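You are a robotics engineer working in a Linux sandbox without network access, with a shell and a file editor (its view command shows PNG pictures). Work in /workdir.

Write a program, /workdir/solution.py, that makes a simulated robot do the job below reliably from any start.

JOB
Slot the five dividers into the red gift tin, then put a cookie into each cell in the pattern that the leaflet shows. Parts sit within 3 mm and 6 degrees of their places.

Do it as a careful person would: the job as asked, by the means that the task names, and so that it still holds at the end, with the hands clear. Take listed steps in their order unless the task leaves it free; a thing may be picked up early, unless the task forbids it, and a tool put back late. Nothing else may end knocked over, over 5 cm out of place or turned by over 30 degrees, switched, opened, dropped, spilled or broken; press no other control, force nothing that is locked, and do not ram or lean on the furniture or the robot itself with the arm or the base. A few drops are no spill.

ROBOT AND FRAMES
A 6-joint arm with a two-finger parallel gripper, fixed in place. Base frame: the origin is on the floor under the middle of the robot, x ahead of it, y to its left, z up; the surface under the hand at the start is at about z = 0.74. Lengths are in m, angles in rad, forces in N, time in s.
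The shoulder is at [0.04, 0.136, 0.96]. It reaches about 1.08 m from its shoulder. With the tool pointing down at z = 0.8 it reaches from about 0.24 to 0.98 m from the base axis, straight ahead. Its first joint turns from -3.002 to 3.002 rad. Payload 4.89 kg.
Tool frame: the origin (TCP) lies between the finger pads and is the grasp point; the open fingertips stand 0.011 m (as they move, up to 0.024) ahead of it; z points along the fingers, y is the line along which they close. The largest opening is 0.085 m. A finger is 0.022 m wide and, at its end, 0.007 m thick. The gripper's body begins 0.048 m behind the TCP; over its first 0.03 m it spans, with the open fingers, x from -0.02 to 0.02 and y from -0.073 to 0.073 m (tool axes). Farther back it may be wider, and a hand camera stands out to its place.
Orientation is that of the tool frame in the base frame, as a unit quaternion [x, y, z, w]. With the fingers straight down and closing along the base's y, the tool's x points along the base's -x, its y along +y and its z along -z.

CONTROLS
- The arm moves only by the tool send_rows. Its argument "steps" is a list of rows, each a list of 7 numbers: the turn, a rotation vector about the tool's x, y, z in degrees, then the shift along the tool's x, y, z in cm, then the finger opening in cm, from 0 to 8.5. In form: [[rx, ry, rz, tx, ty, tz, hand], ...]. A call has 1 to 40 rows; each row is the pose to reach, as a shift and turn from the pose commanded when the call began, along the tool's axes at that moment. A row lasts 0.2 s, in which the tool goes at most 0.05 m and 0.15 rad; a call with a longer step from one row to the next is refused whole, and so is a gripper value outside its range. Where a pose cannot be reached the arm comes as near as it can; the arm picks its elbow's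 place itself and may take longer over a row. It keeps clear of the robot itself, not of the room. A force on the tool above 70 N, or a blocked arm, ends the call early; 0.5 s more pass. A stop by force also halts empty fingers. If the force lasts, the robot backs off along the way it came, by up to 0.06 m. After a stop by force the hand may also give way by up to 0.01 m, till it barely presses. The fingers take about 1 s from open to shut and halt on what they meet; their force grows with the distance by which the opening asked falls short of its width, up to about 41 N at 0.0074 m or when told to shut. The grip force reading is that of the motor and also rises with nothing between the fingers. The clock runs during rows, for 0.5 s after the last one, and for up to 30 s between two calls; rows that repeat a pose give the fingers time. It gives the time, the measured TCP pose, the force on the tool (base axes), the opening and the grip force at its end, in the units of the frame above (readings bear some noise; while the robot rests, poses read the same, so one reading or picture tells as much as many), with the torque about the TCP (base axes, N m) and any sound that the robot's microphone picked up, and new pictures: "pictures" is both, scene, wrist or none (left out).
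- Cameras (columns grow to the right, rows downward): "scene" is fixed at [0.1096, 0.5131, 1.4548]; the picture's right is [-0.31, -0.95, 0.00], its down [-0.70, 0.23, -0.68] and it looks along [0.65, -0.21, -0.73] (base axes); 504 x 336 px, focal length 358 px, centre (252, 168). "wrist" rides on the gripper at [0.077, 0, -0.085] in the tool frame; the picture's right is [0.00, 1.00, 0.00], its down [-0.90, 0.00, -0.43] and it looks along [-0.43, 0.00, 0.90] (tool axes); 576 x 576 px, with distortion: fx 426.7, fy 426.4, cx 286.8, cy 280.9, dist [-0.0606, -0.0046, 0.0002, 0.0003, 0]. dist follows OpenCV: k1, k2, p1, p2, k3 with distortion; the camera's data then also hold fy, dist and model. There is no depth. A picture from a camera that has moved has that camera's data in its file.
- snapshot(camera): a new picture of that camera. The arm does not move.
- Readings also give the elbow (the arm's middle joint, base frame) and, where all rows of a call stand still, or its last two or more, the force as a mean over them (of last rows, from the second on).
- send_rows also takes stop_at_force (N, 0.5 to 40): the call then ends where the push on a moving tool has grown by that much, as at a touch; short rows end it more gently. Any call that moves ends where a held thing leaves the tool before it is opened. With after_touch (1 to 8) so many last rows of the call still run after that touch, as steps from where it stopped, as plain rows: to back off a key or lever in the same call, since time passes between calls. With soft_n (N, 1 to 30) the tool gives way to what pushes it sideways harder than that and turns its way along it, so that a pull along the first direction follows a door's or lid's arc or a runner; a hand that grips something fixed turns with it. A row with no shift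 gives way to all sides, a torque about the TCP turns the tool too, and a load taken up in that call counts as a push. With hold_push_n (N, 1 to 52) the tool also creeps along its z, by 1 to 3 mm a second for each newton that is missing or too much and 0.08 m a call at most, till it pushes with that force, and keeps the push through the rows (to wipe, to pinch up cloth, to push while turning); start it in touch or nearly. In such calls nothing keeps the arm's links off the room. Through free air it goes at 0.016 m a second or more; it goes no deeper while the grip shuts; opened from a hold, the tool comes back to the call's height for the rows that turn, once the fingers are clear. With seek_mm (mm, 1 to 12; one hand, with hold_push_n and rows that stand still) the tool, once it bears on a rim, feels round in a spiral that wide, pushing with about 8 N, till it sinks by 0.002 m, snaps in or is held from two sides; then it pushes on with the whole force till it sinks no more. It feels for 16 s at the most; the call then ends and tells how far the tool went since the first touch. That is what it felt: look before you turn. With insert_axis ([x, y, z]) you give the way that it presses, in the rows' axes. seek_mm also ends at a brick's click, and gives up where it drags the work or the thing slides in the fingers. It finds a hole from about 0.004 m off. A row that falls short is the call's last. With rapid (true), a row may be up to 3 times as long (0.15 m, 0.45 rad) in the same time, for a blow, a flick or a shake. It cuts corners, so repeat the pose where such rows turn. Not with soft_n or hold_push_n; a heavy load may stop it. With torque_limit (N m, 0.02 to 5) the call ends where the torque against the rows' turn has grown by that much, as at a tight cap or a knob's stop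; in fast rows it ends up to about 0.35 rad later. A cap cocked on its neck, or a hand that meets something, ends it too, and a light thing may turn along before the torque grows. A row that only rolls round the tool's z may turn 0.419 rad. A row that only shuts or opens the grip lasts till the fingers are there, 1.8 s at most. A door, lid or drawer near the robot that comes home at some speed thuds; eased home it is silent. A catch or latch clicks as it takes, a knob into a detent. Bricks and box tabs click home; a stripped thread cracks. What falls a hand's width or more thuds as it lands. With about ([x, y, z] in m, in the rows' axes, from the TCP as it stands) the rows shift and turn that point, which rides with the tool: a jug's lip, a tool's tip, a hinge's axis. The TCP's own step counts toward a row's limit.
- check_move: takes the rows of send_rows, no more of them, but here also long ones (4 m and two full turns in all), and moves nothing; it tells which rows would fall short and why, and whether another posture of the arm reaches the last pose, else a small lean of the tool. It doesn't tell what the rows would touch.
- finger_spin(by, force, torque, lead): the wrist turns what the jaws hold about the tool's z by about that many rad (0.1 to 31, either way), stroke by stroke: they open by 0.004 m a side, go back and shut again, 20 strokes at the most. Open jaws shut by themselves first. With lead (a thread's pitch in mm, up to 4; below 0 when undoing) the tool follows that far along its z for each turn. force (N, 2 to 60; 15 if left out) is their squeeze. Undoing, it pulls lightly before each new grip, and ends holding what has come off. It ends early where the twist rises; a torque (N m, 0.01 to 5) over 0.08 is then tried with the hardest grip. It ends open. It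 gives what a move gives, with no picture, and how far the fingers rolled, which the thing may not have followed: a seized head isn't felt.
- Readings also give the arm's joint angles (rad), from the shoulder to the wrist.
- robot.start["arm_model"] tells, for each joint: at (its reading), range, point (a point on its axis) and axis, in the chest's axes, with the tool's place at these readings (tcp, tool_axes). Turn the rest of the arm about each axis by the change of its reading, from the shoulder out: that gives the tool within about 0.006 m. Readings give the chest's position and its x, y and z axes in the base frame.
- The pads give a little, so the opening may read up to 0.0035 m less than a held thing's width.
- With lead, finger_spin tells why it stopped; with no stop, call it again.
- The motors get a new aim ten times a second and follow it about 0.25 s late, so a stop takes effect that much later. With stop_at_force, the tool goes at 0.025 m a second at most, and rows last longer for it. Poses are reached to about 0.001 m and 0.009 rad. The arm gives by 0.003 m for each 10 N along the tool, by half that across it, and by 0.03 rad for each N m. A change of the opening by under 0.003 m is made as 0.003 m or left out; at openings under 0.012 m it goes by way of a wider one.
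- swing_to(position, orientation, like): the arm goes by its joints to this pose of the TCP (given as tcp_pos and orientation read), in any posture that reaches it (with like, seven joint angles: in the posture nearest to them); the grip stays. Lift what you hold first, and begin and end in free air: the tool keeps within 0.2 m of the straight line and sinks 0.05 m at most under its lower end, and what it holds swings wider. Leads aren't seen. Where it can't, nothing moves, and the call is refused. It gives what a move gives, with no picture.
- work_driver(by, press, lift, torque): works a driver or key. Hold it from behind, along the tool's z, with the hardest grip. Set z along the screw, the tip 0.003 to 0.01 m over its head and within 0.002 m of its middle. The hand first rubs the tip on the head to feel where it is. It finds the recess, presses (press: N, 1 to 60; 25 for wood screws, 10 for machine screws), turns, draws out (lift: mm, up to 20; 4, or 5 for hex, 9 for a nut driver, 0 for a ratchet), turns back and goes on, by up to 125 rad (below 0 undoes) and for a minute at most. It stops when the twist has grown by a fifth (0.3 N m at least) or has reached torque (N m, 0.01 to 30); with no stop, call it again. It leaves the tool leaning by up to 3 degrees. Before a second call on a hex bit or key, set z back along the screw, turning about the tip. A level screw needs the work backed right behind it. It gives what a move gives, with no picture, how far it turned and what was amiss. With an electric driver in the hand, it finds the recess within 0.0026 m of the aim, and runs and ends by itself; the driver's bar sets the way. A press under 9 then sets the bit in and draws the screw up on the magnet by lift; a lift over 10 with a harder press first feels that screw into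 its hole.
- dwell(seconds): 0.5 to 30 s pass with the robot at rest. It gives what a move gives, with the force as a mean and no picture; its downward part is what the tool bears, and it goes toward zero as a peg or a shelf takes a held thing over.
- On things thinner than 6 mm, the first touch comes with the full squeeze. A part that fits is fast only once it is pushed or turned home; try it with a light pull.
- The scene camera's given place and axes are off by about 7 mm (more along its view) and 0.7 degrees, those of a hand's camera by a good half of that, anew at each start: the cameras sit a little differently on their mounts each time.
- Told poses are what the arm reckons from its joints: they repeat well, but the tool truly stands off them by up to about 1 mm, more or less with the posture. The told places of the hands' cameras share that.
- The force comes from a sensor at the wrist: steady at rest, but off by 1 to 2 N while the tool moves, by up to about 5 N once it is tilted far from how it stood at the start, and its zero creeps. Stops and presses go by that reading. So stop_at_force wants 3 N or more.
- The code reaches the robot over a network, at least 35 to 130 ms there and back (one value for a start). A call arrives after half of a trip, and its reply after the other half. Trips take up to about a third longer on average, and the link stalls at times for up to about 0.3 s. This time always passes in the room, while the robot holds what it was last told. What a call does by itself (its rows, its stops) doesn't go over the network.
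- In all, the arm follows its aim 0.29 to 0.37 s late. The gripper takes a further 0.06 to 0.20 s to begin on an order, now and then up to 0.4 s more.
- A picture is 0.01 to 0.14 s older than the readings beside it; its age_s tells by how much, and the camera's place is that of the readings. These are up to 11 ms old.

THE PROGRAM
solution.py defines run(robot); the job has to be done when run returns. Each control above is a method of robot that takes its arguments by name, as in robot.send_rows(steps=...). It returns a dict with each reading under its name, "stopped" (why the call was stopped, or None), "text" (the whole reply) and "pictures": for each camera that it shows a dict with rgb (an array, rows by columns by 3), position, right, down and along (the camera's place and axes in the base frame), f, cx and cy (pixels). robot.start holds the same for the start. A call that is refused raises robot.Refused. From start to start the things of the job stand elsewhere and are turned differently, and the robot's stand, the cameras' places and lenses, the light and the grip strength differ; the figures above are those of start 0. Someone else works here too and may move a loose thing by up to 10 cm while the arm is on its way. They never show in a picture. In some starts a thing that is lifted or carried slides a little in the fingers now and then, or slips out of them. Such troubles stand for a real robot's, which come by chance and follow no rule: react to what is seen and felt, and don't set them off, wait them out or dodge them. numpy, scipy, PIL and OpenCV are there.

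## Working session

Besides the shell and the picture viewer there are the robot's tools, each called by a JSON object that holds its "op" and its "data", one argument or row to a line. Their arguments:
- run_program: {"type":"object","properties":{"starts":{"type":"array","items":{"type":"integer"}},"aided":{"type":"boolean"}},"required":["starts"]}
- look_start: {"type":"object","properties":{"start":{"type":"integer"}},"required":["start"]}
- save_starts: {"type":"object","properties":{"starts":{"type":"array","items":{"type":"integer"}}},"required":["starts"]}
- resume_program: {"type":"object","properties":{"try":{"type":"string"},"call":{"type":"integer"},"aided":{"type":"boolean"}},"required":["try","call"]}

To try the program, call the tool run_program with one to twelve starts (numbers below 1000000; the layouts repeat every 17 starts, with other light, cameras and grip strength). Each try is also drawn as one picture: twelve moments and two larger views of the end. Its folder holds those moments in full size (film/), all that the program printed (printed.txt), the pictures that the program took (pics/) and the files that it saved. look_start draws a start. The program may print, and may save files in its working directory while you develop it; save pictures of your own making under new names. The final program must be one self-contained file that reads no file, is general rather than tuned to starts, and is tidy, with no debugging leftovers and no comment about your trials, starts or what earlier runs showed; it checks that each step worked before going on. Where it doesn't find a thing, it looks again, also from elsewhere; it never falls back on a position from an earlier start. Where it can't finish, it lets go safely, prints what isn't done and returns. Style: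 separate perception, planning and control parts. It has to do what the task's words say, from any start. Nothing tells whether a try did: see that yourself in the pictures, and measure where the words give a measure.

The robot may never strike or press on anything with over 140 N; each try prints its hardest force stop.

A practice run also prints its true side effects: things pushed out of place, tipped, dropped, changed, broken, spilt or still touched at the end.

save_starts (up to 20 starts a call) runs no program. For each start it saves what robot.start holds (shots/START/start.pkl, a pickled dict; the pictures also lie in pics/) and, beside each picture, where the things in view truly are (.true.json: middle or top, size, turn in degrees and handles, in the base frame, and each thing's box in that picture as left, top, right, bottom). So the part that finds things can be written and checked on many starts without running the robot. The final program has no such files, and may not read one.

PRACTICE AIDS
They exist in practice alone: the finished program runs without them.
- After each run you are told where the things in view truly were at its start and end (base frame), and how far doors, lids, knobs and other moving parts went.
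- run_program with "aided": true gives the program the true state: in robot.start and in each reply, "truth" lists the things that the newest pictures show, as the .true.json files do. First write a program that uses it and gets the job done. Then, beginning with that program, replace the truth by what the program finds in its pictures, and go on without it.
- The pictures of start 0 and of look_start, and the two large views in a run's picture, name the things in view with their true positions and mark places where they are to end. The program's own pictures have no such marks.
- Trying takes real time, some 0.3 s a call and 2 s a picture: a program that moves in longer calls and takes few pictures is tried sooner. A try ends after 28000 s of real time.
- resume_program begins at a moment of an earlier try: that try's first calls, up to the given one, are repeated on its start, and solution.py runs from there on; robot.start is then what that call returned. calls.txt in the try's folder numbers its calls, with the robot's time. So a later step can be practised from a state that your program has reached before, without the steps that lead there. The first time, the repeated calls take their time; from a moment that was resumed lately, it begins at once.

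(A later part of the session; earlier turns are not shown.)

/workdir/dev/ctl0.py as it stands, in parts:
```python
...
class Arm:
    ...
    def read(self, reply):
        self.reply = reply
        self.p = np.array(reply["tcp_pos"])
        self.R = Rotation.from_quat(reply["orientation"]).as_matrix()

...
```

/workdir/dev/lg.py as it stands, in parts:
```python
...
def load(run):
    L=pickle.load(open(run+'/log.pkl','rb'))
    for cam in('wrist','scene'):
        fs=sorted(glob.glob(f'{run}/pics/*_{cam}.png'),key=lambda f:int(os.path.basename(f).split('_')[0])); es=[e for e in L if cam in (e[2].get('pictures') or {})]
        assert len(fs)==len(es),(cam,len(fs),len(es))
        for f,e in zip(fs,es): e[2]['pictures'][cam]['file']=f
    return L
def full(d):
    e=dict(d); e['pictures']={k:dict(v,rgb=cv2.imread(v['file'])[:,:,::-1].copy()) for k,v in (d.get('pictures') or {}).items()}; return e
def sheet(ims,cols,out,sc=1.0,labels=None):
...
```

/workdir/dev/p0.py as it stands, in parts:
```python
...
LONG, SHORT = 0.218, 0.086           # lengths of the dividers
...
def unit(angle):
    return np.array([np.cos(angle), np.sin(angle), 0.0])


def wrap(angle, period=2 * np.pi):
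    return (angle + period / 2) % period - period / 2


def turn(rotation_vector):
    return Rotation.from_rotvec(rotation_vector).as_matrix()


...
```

View /workdir/v/w.png

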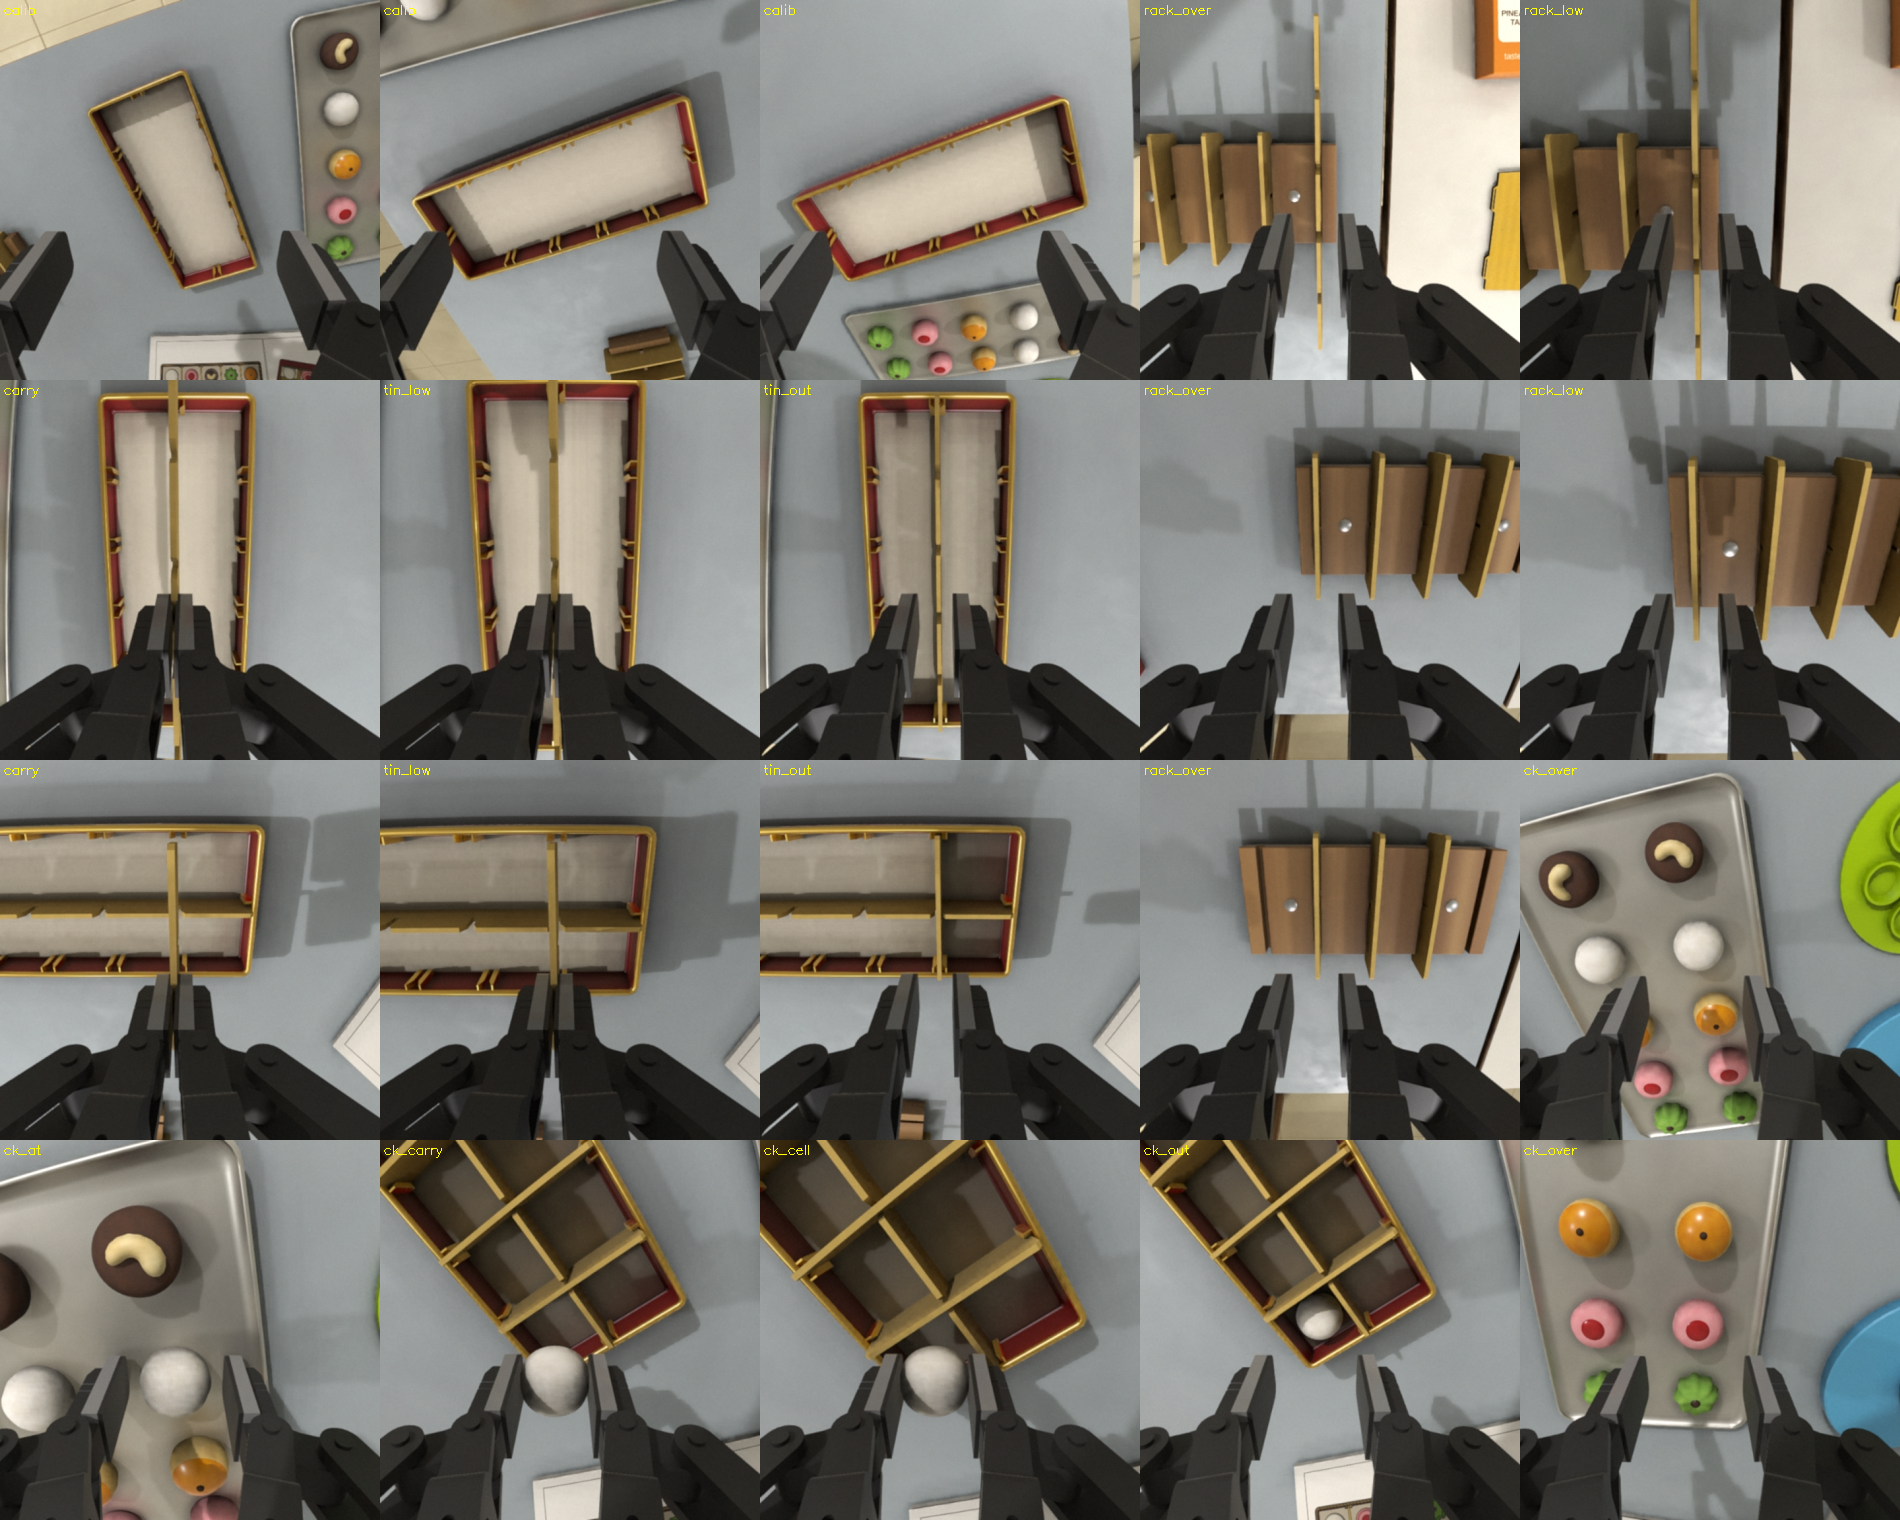

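```bash
cd /workdir; cat > /tmp/a.py <<'E'
import sys; sys.path.insert(0,'dev')
from lg import *
ims=[]
for s in (2,8,11,16):
    L=load(f'runs/005_start{s}')
    es=[e for e in L if 'wrist' in (e[2].get('pictures') or {})]
    for e in (es[2],[e for e in es if e[3]=='ck_out'][3]):
        im=full(e[2])['pictures']['wrist']['rgb']; f=im.astype(float); m=f.mean(2)+8
        g=np.clip((f[...,1]-f[...,2])/m*280+40,0,255).astype(np.uint8)
        ims+= [im,np.dstack([g]*3)]
sheet(ims,4,'v/w.png',0.8)
E
python /tmp/a.py
```

```text
(no output)
```

View /workdir/v/w.png

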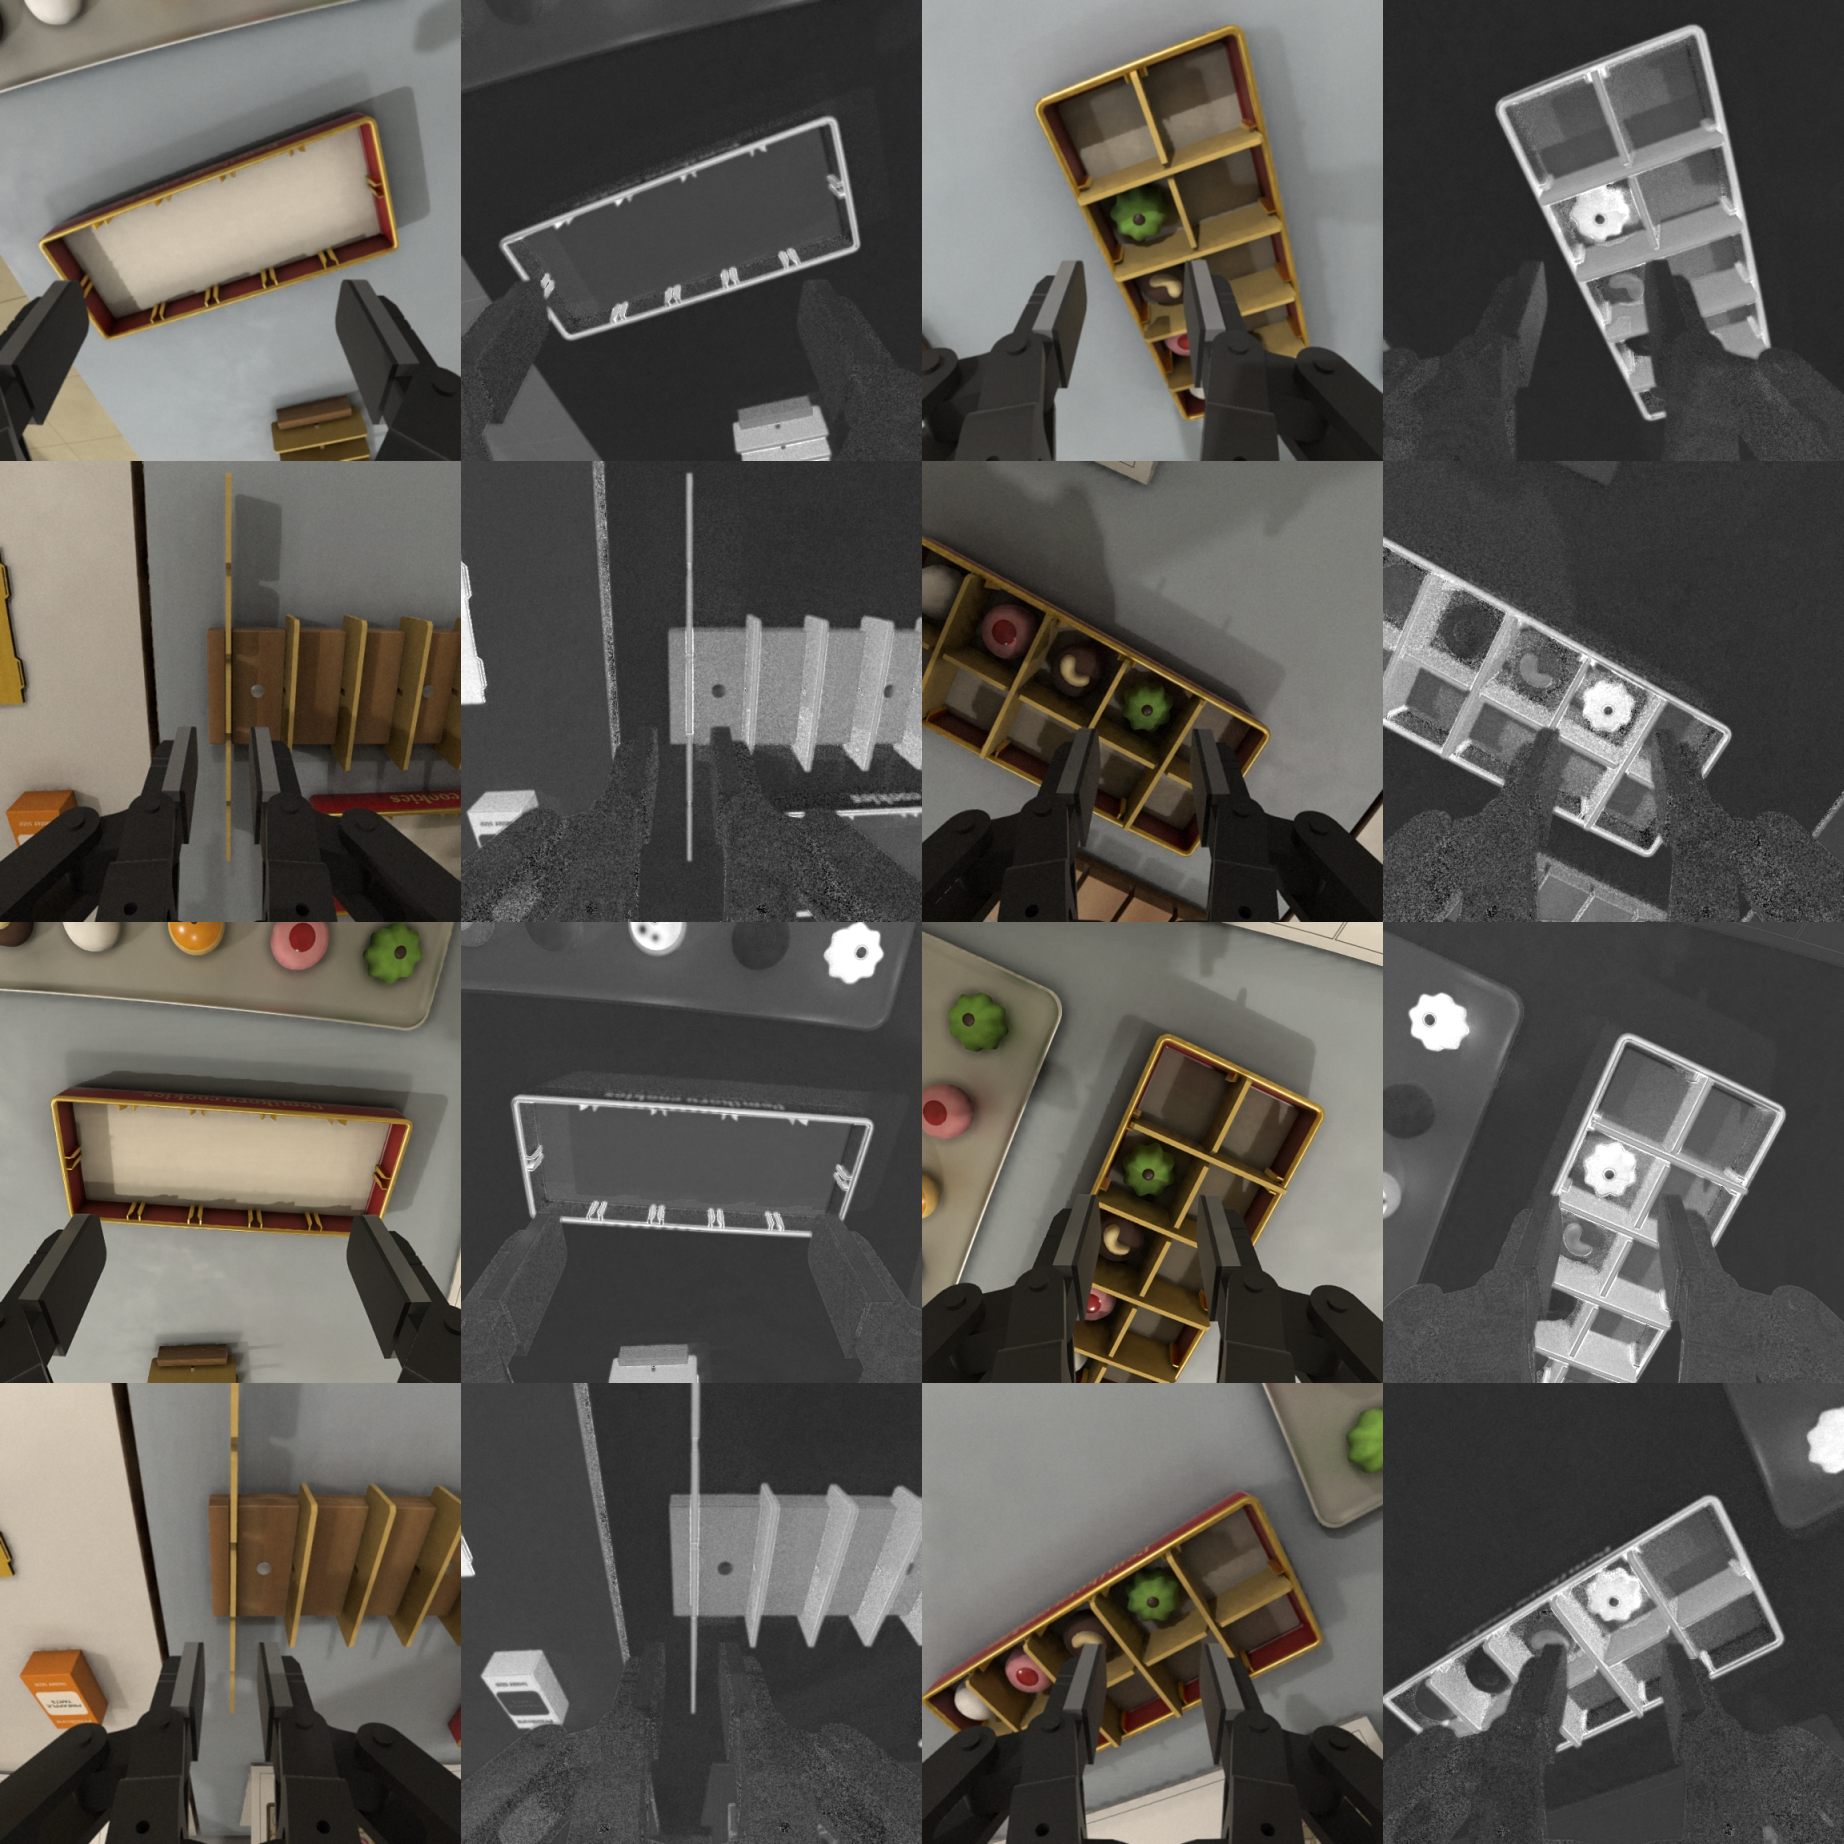

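```bash
cd /workdir; cat > dev/per0.py <<'E'
class View:
    """One picture and the place of its camera."""

    def __init__(self, picture, position=None, axes=None):
        self.picture = picture
        self.position = np.array(picture["position"]) if position is None else position
        self.axes = np.array([picture[name] for name in ("right", "down", "along")]) if axes is None else axes
        self.rgb = picture["rgb"].astype(np.float32)
        red, green, blue = cv2.split(cv2.GaussianBlur(self.rgb, (0, 0), 0.6))
        self.light = (red + green + blue) / 3
        self.gold = (green - blue) / (self.light + 15)
        self.red = (red - green) / (self.light + 15)

    def pixels(self, points):
        lens = self.picture
        x, y, z = np.moveaxis((points - self.position) @ self.axes.T, -1, 0)
        x, y = x / np.maximum(z, 1e-3), y / np.maximum(z, 1e-3)
        k1, k2, p1, p2, k3 = lens.get("dist", np.zeros(5))
        r2 = np.minimum(x * x + y * y, 2.0)
        radial = 1 + r2 * (k1 + r2 * (k2 + r2 * k3))
        x, y = (x * radial + 2 * p1 * x * y + p2 * (r2 + 2 * x * x),
                y * radial + 2 * p2 * x * y + p1 * (r2 + 2 * y * y))
        return np.stack([lens["cx"] + lens["f"] * x, lens["cy"] + lens.get("fy", lens["f"]) * y], -1)

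    def sample(self, layer, points):
        """The layer's values at a 2-D array of points; NaN outside the picture."""
        where = np.clip(self.pixels(points), -1e4, 1e4).astype(np.float32)
        return cv2.remap(layer, where, None, cv2.INTER_LINEAR, borderValue=(np.nan,) * 4)


def plane_grid(centre, half, step, angle=0.0):
    """Level points round a centre: columns run along the angle, rows across it."""
    along, across = (np.arange(-round(h / step), round(h / step) + 1) * step for h in np.broadcast_to(half, 2))
    return centre + along[None, :, None] * unit(angle) + across[:, None, None] * unit(angle + np.pi / 2)
E
cat > /tmp/a.py <<'E'
import sys; sys.path.insert(0,'dev')
from lg import *
exec(open('dev/p0.py').read()); exec(open('dev/per0.py').read())
ims=[]
for s in (0,1,8,11,12,15):
    S=pickle.load(open(f'shots/{s}/start.pkl','rb')); v=View(S['pictures']['scene'])
    T=json.load(open(f'shots/{s}/pics/000_scene.true.json'))['things']
    G=plane_grid(np.array([0.72,0.35,0.76]),0.4,0.002)
    im=np.nan_to_num(v.sample(v.rgb,G)).astype(np.uint8)[::-1]
    ims.append(im)
    for l in (v.gold,v.gold+v.red):
        g=np.clip(np.nan_to_num(v.sample(l,G))*200+40,0,255).astype(np.uint8)[::-1]; ims.append(np.dstack([g]*3))
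sheet(ims,6,'v/w.png',0.8)
for s in range(17):
    S=pickle.load(open(f'shots/{s}/start.pkl','rb'));T=json.load(open(f'shots/{s}/pics/000_scene.true.json'))['things']
    print(s,S['pictures']['scene']['position'],S['tcp_pos'],T[0]['centre'],T[0]['yaw'],T[1]['centre'],T[1]['foot_top_z'],S['pictures']['scene']['f'],S['pictures']['wrist']['f'])
E
python /tmp/a.py
```

```text
0 [0.1096 0.5131 1.4548] [0.5482, 0.2085, 0.9949] [0.661, 0.398, 0.752] 50.0 [0.899, 0.145, 0.761] [0.746, 0.776] 358.1 426.7
1 [0.5309 0.2513 1.77  ] [0.6307, -0.0503, 1.0784] [0.762, 0.327, 0.752] 129.0 [0.969, 0.145, 0.761] [0.746, 0.776] 461.6 426.7
2 [0.5743 0.2017 1.7776] [0.3675, 0.284, 1.0259] [0.734, 0.407, 0.752] -130.0 [1.005, 0.181, 0.761] [0.746, 0.776] 429.3 426.7
3 [0.6303 0.1183 1.7033] [0.641, 0.01, 1.0341] [0.742, 0.383, 0.752] -120.0 [1.005, 0.181, 0.761] [0.746, 0.776] 420.4 426.7
4 [0.2432 0.4593 1.8002] [0.0694, 0.5, 1.0136] [0.625, 0.413, 0.752] 13.0 [0.828, 0.216, 0.761] [0.746, 0.776] 452.3 426.7
5 [0.5109 0.164  1.7053] [0.3848, 0.3028, 1.0202] [0.613, 0.362, 0.752] 30.0 [0.863, 0.181, 0.761] [0.746, 0.776] 420.9 426.7
6 [0.4488 0.279  1.7162] [0.5335, 0.1706, 1.068] [0.703, 0.477, 0.752] -137.0 [0.899, 0.216, 0.761] [0.746, 0.776] 461.6 426.7
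7 [0.5152 0.3498 1.7663] [0.3477, 0.5197, 1.0781] [0.76, 0.368, 0.752] 147.0 [1.005, 0.18, 0.761] [0.746, 0.776] 362.8 426.7
8 [0.4486 0.1585 1.7277] [0.5241, 0.0544, 1.0664] [0.867, 0.425, 0.752] -44.0 [0.899, 0.216, 0.761] [0.746, 0.776] 461.6 426.7
9 [0.3006 0.3143 1.7975] [0.1518, 0.4805, 1.0178] [0.746, 0.272, 0.752] 46.0 [0.934, 0.11, 0.761] [0.746, 0.776] 461.6 426.7
10 [0.66   0.2276 1.7133] [0.416, 0.483, 1.0504] [0.785, 0.433, 0.752] -68.0 [0.934, 0.181, 0.761] [0.746, 0.776] 310.1 426.7
11 [0.5159 0.0713 2.0491] [0.5561, 0.0705, 0.9849] [0.683, 0.581, 0.752] 36.0 [0.899, 0.287, 0.761] [0.746, 0.776] 461.6 426.7
12 [0.3578 0.391  1.8215] [0.0844, 0.4516, 0.9835] [0.65, 0.448, 0.752] 155.0 [0.863, 0.251, 0.761] [0.746, 0.776] 461.6 426.7
13 [0.3295 0.3162 2.089 ] [0.2834, 0.3339, 1.0609] [0.696, 0.332, 0.752] 179.0 [0.934, 0.18, 0.761] [0.746, 0.776] 461.6 426.7
14 [0.5124 0.1645 1.854 ] [0.0763, 0.425, 1.0362] [0.759, 0.518, 0.752] 77.0 [0.934, 0.251, 0.761] [0.746, 0.776] 424.7 426.7
15 [0.6538 0.0846 2.0443] [0.4551, 0.2952, 1.071] [0.698, 0.408, 0.752] -153.0 [0.899, 0.216, 0.761] [0.746, 0.776] 461.6 426.7
16 [0.4946 0.1319 1.7635] [0.5097, -0.0702, 1.0375] [0.878, 0.431, 0.752] 137.0 [1.005, 0.11, 0.761] [0.746, 0.776] 461.6 426.7
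```

View /workdir/v/w.png

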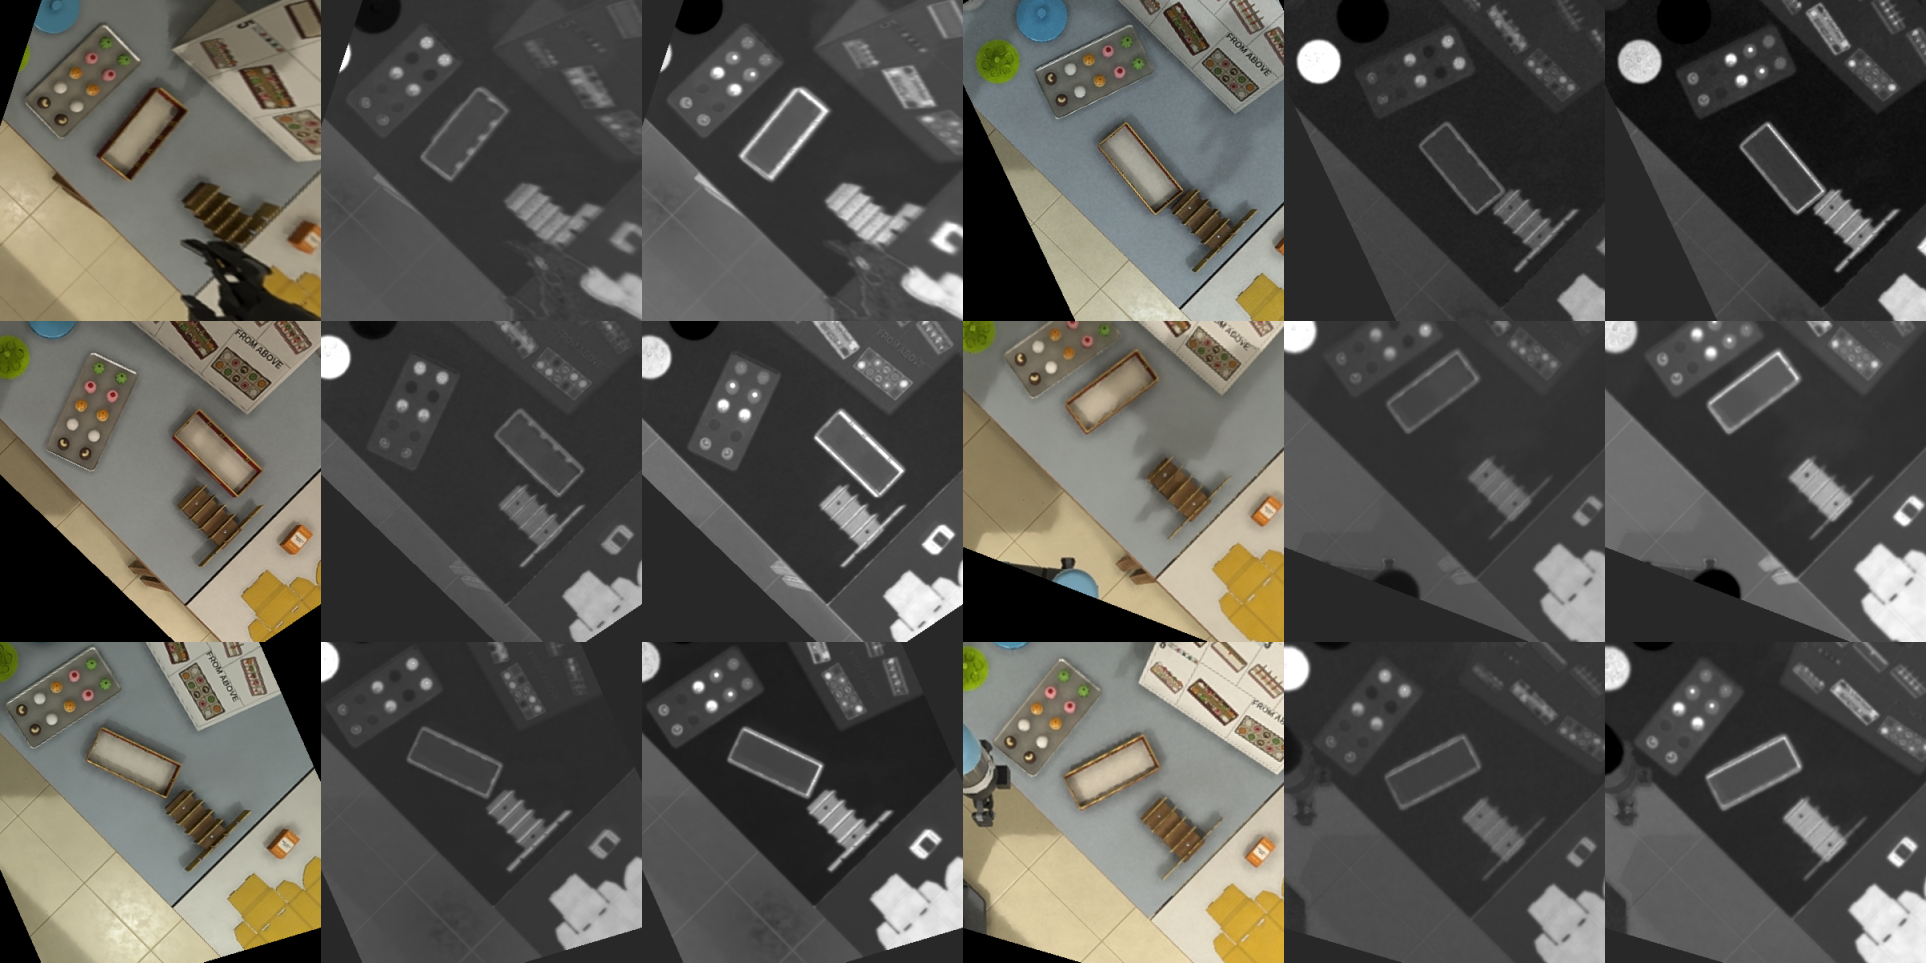

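```bash
cd /workdir; cat > dev/per1.py <<'E'


def search(view, layer, template, size, centre, half, step, period):
    """The place and angle at which a template, drawn in its own axes, best matches a level plane."""
    grid = plane_grid(centre, half, step)
    plane = view.sample(layer, grid)
    if np.isnan(plane).all():
        return 0.0, centre, 0.0
    plane = np.where(np.isnan(plane), np.nanmedian(plane), plane)
    best = 0.0, centre, 0.0
    for angle in np.arange(0, period, step / size * 1.6):
        local = plane_grid(np.zeros(3), size, step, -angle)
        shape = template(local[..., 0], local[..., 1])
        used = np.isfinite(shape).astype(np.float32)
        shape = np.nan_to_num(shape - np.nanmean(shape)).astype(np.float32)
        mean, square = (cv2.filter2D(plane ** power, -1, used / used.sum()) for power in (1, 2))
        spread = np.sqrt((np.maximum(square - mean ** 2, 0) + 0.06 ** 2) * used.sum())
        score = cv2.filter2D(plane, -1, shape / np.linalg.norm(shape)) / spread
        if score.max() > best[0]:
            best = score.max(), grid[np.unravel_index(score.argmax(), score.shape)], angle
    return best


def tin_template(u, v):
    out = np.maximum(abs(u) - RIM[0], abs(v) - RIM[1])
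    return np.where((out > -0.005) & (out < 0.012), out < 0.003, np.nan)


def rack_template(u, v):
    """The rack from the middle of its five dividers, with the long one toward +u."""
    out = np.maximum(abs(u) - 2.3 * RACK_PITCH, abs(v) - 0.034)
    bar = np.maximum(abs(u - 2 * RACK_PITCH) - 0.004, abs(v) - LONG / 2)
    return np.where((out < 0.025) | (bar < 0.012), np.minimum(out, bar) < 0, np.nan)
E
cat > /tmp/a.py <<'E'
import sys,time; sys.path.insert(0,'dev')
from lg import *
exec(open('dev/p0.py').read()); exec(open('dev/per0.py').read()); exec(open('dev/per1.py').read())
RIM=(0.1118,0.0458); RACK_PITCH=0.034
for s in range(17):
    S=pickle.load(open(f'shots/{s}/start.pkl','rb')); v=View(S['pictures']['scene'])
    T=json.load(open(f'shots/{s}/pics/000_scene.true.json'))['things']
    t=time.time(); w=np.minimum(v.gold+v.red,0.8)
    c=v.position+v.axes[2]*(0.76-v.position[2])/v.axes[2][2]
    a=search(v,w,tin_template,0.14,c,0.6,0.004,np.pi)
    b=search(v,w,rack_template,0.15,c,0.6,0.005,2*np.pi)
    rc=np.mean([t['centre'] for t in T[1:6]],0)
    print(s,round(time.time()-t,1),'tin %.2f'%a[0],np.round(1000*(a[1]-T[0]['centre']))[:2],round(np.degrees(wrap(a[2]-np.radians(T[0]['yaw']),np.pi))),'rack %.2f'%b[0],np.round(1000*(b[1]-rc))[:2],round(np.degrees(b[2])), c)
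E
python /tmp/a.py
```

```text
0 1.3 tin 0.72 [13. 18.] 0 rack 0.67 [21. 19.] 318 [0.7219 0.3119 0.76  ]
1 1.2 tin 0.78 [-0.  5.] 2 rack 0.77 [3. 3.] 315 [0.7938 0.376  0.76  ]
2 1.2 tin 0.82 [7. 3.] 0 rack 0.86 [8. 1.] 315 [0.7649 0.4903 0.76  ]
3 1.2 tin 0.81 [ 1. 11.] 0 rack 0.89 [-1.  8.] 315 [0.7705 0.4025 0.76  ]
4 1.2 tin 0.82 [-2.  4.] 0 rack 0.82 [-6.  3.] 315 [0.6187 0.4171 0.76  ]
5 1.3 tin 0.78 [14.  8.] -1 rack 0.87 [16.  2.] 315 [0.6512 0.3855 0.76  ]
6 1.3 tin 0.75 [12. 17.] -1 rack 0.83 [11. 13.] 315 [0.7073 0.4816 0.76  ]
7 1.3 tin 0.77 [ -7. -14.] 0 rack 0.81 [ -6. -18.] 315 [0.7612 0.3703 0.76  ]
8 1.3 tin 0.76 [-7. -7.] 0 rack 0.87 [-6. -2.] 315 [0.7396 0.4623 0.76  ]
9 1.3 tin 0.82 [-3.  2.] 1 rack 0.78 [-2.  1.] 315 [0.7587 0.2337 0.76  ]
10 1.2 tin 0.79 [-7. -4.] 1 rack 0.89 [-5. -9.] 315 [0.6463 0.3848 0.76  ]
11 1.2 tin 0.82 [ 8. -8.] 1 rack 0.88 [ 8. -5.] 315 [0.6991 0.5449 0.76  ]
12 1.2 tin 0.84 [5. 2.] 0 rack 0.83 [1. 5.] 315 [0.5908 0.4936 0.76  ]
13 1.2 tin 0.79 [12. -4.] 1 rack 0.83 [11. -2.] 315 [0.692  0.3962 0.76  ]
14 1.2 tin 0.79 [9. 2.] -1 rack 0.87 [7. 4.] 315 [0.488 0.488 0.76 ]
15 1.2 tin 0.74 [-8. 16.] -1 rack 0.87 [-9. 15.] 315 [0.7416 0.3837 0.76  ]
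16 1.2 tin 0.74 [-6. -4.] -1 rack 0.85 [-10.  -5.] 315 [0.8516 0.3634 0.76  ]
```

```bash
cd /workdir; cat > dev/per2.py <<'E'


@dataclass(frozen=True)
class Place:
    """A point and a direction on a level plane."""
    p: np.ndarray
    angle: float

    def at(self, u, v=0.0):
        return self.p + np.multiply.outer(u, unit(self.angle)) + np.multiply.outer(v, unit(self.angle + np.pi / 2))

    def local(self, points):
        return (points - self.p) @ unit(self.angle), (points - self.p) @ unit(self.angle + np.pi / 2)


def slope_across(view, layer, points, normals, reach, step=0.0001):
    """How fast the layer rises along each normal, per millimetre, and the shifts at which it was taken."""
    shifts = np.arange(-round(reach / step), round(reach / step) + 1) * step
    profile = view.sample(layer, points[:, None] + shifts[:, None] * normals[:, None])
    return gaussian_filter1d(profile, 0.0003 / step, axis=1, order=1) * 0.001 / step, shifts


def rim_marks(view, tin, reach):
    """Points on the gold bead of the tin's rim, near where they are expected; and how many were sought."""
    long, short = np.arange(-0.102, 0.1021, 0.002), np.arange(-0.036, 0.0361, 0.002)
    points, sides = [], []
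    for side, along in enumerate([short, long, short, long]):
        outward = Place(tin.p, tin.angle + side * np.pi / 2)
        points.append(outward.at(np.full_like(along, RIM[side % 2]), along))
        sides.append(np.full(len(along), side))
    points, sides = np.vstack(points), np.concatenate(sides)
    normals = np.array([unit(tin.angle + side * np.pi / 2) for side in range(4)])[sides]
    sight = points - view.position
    radius = BEAD * np.hypot(1, (sight * normals).sum(1) / sight[:, 2])[:, None]
    outer, shifts = slope_across(view, view.gold, points + radius * normals, normals, reach)
    inner, _ = slope_across(view, view.gold, points - radius * normals, normals, reach)
    sought = np.isfinite(outer + inner).all(1) & view.shows(points)
    match = np.nan_to_num(np.minimum(inner.clip(0), -outer) - outer)
    found = sought & (match.max(1) > 0.15)
    marks = points + shifts[match.argmax(1), None] * normals
    return marks[found], sides[found], sought.sum()


def rim_misses(tin, marks, sides):
    u, v = tin.local(marks)
    return np.choose(sides, [u - RIM[0], v - RIM[1], -u - RIM[0], -v - RIM[1]])
E
cat > /tmp/a.py <<'E'
import sys,time; sys.path.insert(0,'dev')
from lg import *
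for f in ('p0','per0','per1','per2'): exec(open(f'dev/{f}.py').read())
RIM=np.array((0.1118,0.0458)); BEAD=0.0015; RZ=0.7625
View.shows=lambda s,p: s.pixels(p)[...,1]<320
MA=np.array([[0,1,0],[-0.9029,0,-0.4298],[-0.4298,0,0.9029]])
def mk(d,m):
    pic=d['pictures']['wrist']; ax=np.array([pic[n] for n in('right','down','along')])
    R=Rotation.from_quat(d['orientation']).as_matrix()
    return np.array(d['tcp_pos'])+R@(np.array([.077,0,-.085])+m[:3]), turn(m[3:6])@ax
for s in (2,8,11,16):
    L=load(f'runs/005_start{s}')
    es=[e for e in L if e[3] in('calib','carry','tin_low','tin_out','ck_out','ck_carry','final') and e[2].get('pictures')]
    ds=[full(e[2]) for e in es]; vs=[View(d['pictures']['wrist']) for d in ds]
    tins=[]
    for d in ds:
        t=[t for t in d['truth'] if 'tin' in t['name']]; tins.append(t[0] if t else None)
    print(s,set((tuple(t['centre']),t['yaw']) for t in tins if t))
    t=tins[0]; x=np.r_[np.zeros(6),t['centre'][:2],np.radians(t['yaw']),RIM,RZ]
    use=[i for i,t in enumerate(tins) if t and t['centre']==tins[0]['centre'] and t['yaw']==tins[0]['yaw']]
    for reach in (0.008,0.003,0.002):
        obs=[]
        for i in use:
            v=vs[i]; v.position,v.axes=mk(ds[i],x[:6])
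            mks,sd,n=rim_marks(v,Place(np.r_[x[6:8],x[11]],x[8]),reach)
            obs.append((i,(mks-v.position)@v.axes.T,sd,n))
        def res(x,sep=False):
            RIM[:]=x[9:11]; o=[]
            for i,r,sd,n in obs:
                p,ax=mk(ds[i],x[:6]); d=r@ax; X=p+d*((x[11]-p[2])/d[:,2:]); o.append(rim_misses(Place(np.r_[x[6:8],x[11]],x[8]),X,sd)*1000)
            return o if sep else np.concatenate(o)
        x=least_squares(res,x,loss='cauchy',f_scale=0.3 if reach<0.005 else 1,x_scale=1e-3).x
    print('mount',np.round(1000*x[:6],1),'tin',np.round(1000*(x[6:8]-t['centre'][:2]),1),np.degrees(x[8])-t['yaw'],np.round(1000*x[9:],2))
    print(' '.join('%s %d/%d %.2f;'%(es[o[0]][3],(abs(r)<.6).sum(),o[3],np.median(abs(r))) for o,r in zip(obs,res(x,True)) if len(r)))
E
python /tmp/a.py
```

```text
2 {((0.735, 0.407, 0.752), -130.0), ((0.734, 0.407, 0.752), -130.0)}
mount [ -5.2   5.5   2.6  -5.3  -6.1 -10.4] tin [0.3 0.7] -0.43742919564289195 [111.17  45.86 762.82]
calib 114/155 0.27; calib 124/147 0.14; calib 108/145 0.10; carry 141/149 0.14; tin_low 105/106 0.06; tin_out 142/149 0.17; carry 84/105 0.13; tin_low 93/95 0.15;
8 {((0.869, 0.425, 0.752), -44.0), ((0.867, 0.425, 0.752), -44.0), ((0.87, 0.425, 0.752), -44.0)}
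mount [ 20.6  26.5  23.6  -1.1  23.2 -75.7] tin [-27.9   5.3] -4.523401795034779 [108.48  44.78 741.84]
calib 149/153 0.12; carry 57/106 0.12; tin_low 54/97 0.09;
11 {((0.683, 0.581, 0.752), 36.0)}
mount [1.4 1.7 4.4 3.9 4.  1.5] tin [ 0.2 -0.1] 0.021641094548982664 [111.85  45.82 761.57]
calib 111/149 0.42; calib 131/144 0.30; calib 47/143 0.74; carry 114/122 0.20; tin_low 97/107 0.21; tin_out 113/122 0.29; carry 92/109 0.31; tin_low 81/97 0.21; tin_out 82/109 0.21; carry 123/131 0.18; tin_low 92/118 0.38; tin_out 116/131 0.21; carry 128/130 0.20; tin_low 115/118 0.15; tin_out 123/130 0.23; carry 58/87 0.29; tin_low 76/80 0.18; tin_out 68/86 0.39; ck_carry 50/58 0.08; ck_out 63/66 0.08; ck_carry 39/89 0.60; ck_out 84/94 0.42; ck_carry 88/105 0.29; ck_out 91/115 0.28; ck_carry 48/84 0.47; ck_out 49/89 0.58; ck_carry 41/41 0.21; ck_out 43/50 0.21; ck_carry 71/74 0.19; ck_out 77/81 0.20; ck_carry 98/108 0.10; ck_out 109/118 0.09; ck_carry 101/108 0.11; ck_out 105/118 0.29; ck_carry 118/130 0.11; ck_out 138/155 0.11; ck_carry 62/62 0.10; ck_out 67/70 0.19; final 102/167 0.40;
16 {((0.88, 0.43, 0.752), 137.0), ((0.878, 0.431, 0.752), 137.0), ((0.879, 0.429, 0.752), 137.0), ((0.879, 0.43, 0.752), 137.0), ((0.879, 0.431, 0.752), 137.0)}
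mount [-143.1  208.9 -853.5   53.8  329.8 -611.9] tin [ 54.9 155.3] -38.931023371062764 [ 108.21   45.05 1629.95]
calib 153/158 0.10; carry 123/130 0.05; tin_low 109/111 0.05;
```

```bash
cd /workdir; cat >> /tmp/a.py <<'E'
    if s==11:
        ims=[]
        for (i,r,sd,n),e in list(zip(obs,res(x,True))):
            p,ax=mk(ds[i],x[:6]); d=r@ax; X=p+d*((x[11]-p[2])/d[:,2:]); T=Place(np.r_[x[6:8],x[11]],x[8])
            f=least_squares(lambda y:1000*rim_misses(Place(T.p+[y[0],y[1],0],T.angle+y[2]),X,sd),np.zeros(3),loss='cauchy',f_scale=.3,x_scale=1e-3)
            print(es[i][3],np.round(1000*f.x,1),'res %.2f'%np.median(abs(f.fun)),'age',ds[i]['pictures']['wrist']['age_s'],np.round(ds[i]['joint angles'],2))
        break
E
sed -i 's/for s in (2,8,11,16)/for s in (11,)/' /tmp/a.py; python /tmp/a.py | tail -n +4
```

```text
calib [-0.7 -0.   8.6] res 0.12 age 0.041 [ 0.58  0.78  0.    1.03  1.8   1.57 -0.12]
calib [-0.3 -0.   4.4] res 0.10 age 0.026 [0.64 1.   0.   0.74 1.74 1.58 1.51]
calib [-0.8  0.4  4.3] res 0.06 age 0.019 [ 0.55  0.99  0.    0.77  1.76  1.57 -1.73]
carry [-62.8 -46.    5.9] res 0.11 age 0.023 [ 0.59  1.02  0.    0.8   1.82  1.57 -0.04]
tin_low [119.5  88.2   5.7] res 0.16 age 0.045 [ 0.59  1.04  0.    0.82  1.86  1.57 -0.04]
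tin_out [4.1 3.4 1.2] res 0.07 age 0.031 [ 0.59  1.02  0.    0.8   1.82  1.57 -0.03]
carry [0.5 0.3 2.8] res 0.10 age 0.025 [0.56 0.83 0.   1.16 1.99 1.57 1.51]
tin_low [0.2 0.1 3. ] res 0.10 age 0.024 [0.56 0.86 0.   1.18 2.03 1.57 1.51]
tin_out [1.  0.7 0.9] res 0.10 age 0.04 [0.56 0.83 0.   1.16 2.   1.57 1.51]
carry [ 0.3  0.2 -0.2] res 0.11 age 0.027 [0.57 0.95 0.   0.95 1.89 1.57 1.51]
tin_low [0.3 0.6 0.1] res 0.09 age 0.036 [0.57 0.97 0.   0.96 1.93 1.57 1.51]
tin_out [0.5 0.3 0.4] res 0.10 age 0.029 [0.56 0.95 0.   0.95 1.89 1.57 1.51]
carry [-0.1 -0.2 -0.3] res 0.10 age 0.023 [0.57 1.08 0.   0.68 1.76 1.57 1.52]
tin_low [-0.1 -0.1 -0.7] res 0.09 age 0.022 [0.57 1.1  0.   0.7  1.8  1.57 1.52]
tin_out [ 0.3 -0.1 -0.5] res 0.09 age 0.021 [0.57 1.08 0.   0.67 1.76 1.57 1.51]
carry [-0.8 -0.4 -2.4] res 0.21 age 0.031 [0.46 1.32 0.   0.26 1.47 1.02 1.37]
tin_low [-0.2 -0.3 -1.7] res 0.13 age 0.02 [0.46 1.32 0.   0.3  1.52 1.02 1.38]
tin_out [-0.6 -0.6 -3. ] res 0.12 age 0.043 [0.46 1.31 0.   0.28 1.49 1.02 1.38]
ck_carry [ 0.4 -0.5 -0.9] res 0.06 age 0.027 [0.62 0.82 0.   1.24 2.06 1.57 0.09]
ck_out [ 0.3 -0.5 -0.9] res 0.06 age 0.045 [0.62 0.8  0.   1.23 2.03 1.57 0.09]
ck_carry [-48.5 -34.4  -3.1] res 0.11 age 0.028 [0.57 0.88 0.   1.13 2.06 1.44 1.89]
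ck_out [-3.8 -2.4 -3.7] res 0.10 age 0.013 [0.57 0.87 0.   1.12 2.03 1.44 1.89]
ck_carry [-113.3  -82.2   -3.6] res 0.18 age 0.022 [0.62 1.04 0.   0.8  1.85 1.57 0.1 ]
ck_out [ 8.5  5.7 -2.8] res 0.08 age 0.02 [0.62 1.03 0.   0.79 1.82 1.57 0.09]
ck_carry [-0.5 -0.1 -3.5] res 0.22 age 0.028 [0.59 1.02 0.   0.92 2.16 1.46 2.69]
ck_out [ 0.2 -0.5  2.2] res 0.35 age 0.036 [0.59 1.01 0.   0.91 2.14 1.46 2.69]
ck_carry [ 0.1  0.1 -2.8] res 0.05 age 0.038 [0.59 1.3  0.   0.32 1.72 1.48 2.43]
ck_out [-0.   0.4  1.5] res 0.04 age 0.025 [0.59 1.3  0.   0.28 1.69 1.48 2.43]
ck_carry [0.1 0.  2.7] res 0.07 age 0.023 [0.54 1.28 0.   0.37 1.74 1.47 2.38]
ck_out [ 0.3 -0.4  2.3] res 0.07 age 0.018 [0.55 1.27 0.   0.34 1.71 1.47 2.38]
ck_carry [ 2.   1.4 -2.2] res 0.08 age 0.016 [0.57 1.19 0.   0.52 1.71 1.57 0.05]
ck_out [-1.9 -1.3 -2. ] res 0.07 age 0.041 [0.57 1.18 0.   0.49 1.67 1.57 0.04]
ck_carry [-1.6 -1.2 -1.2] res 0.10 age 0.016 [0.56 1.03 0.   0.84 1.87 1.57 0.04]
ck_out [ 2.3  2.  -0.5] res 0.10 age 0.013 [0.57 1.01 0.   0.82 1.84 1.57 0.04]
ck_carry [13.8 10.1 -2.5] res 0.08 age 0.023 [0.51 0.82 0.   1.31 2.3  1.4  2.35]
ck_out [ 0.   0.  -1.6] res 0.09 age 0.037 [0.5  0.8  0.   1.3  2.27 1.4  2.35]
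ck_carry [ 0.2 -0.3 -1.1] res 0.06 age 0.045 [0.56 0.81 0.   1.26 2.07 1.57 0.03]
ck_out [-0.  -0.3 -2.1] res 0.04 age 0.043 [0.56 0.79 0.   1.26 2.05 1.57 0.03]
final [-0.  -0.4  0.1] res 0.20 age 0.041 [ 0.59  0.9   0.    0.88  1.78  1.57 -0.04]
```

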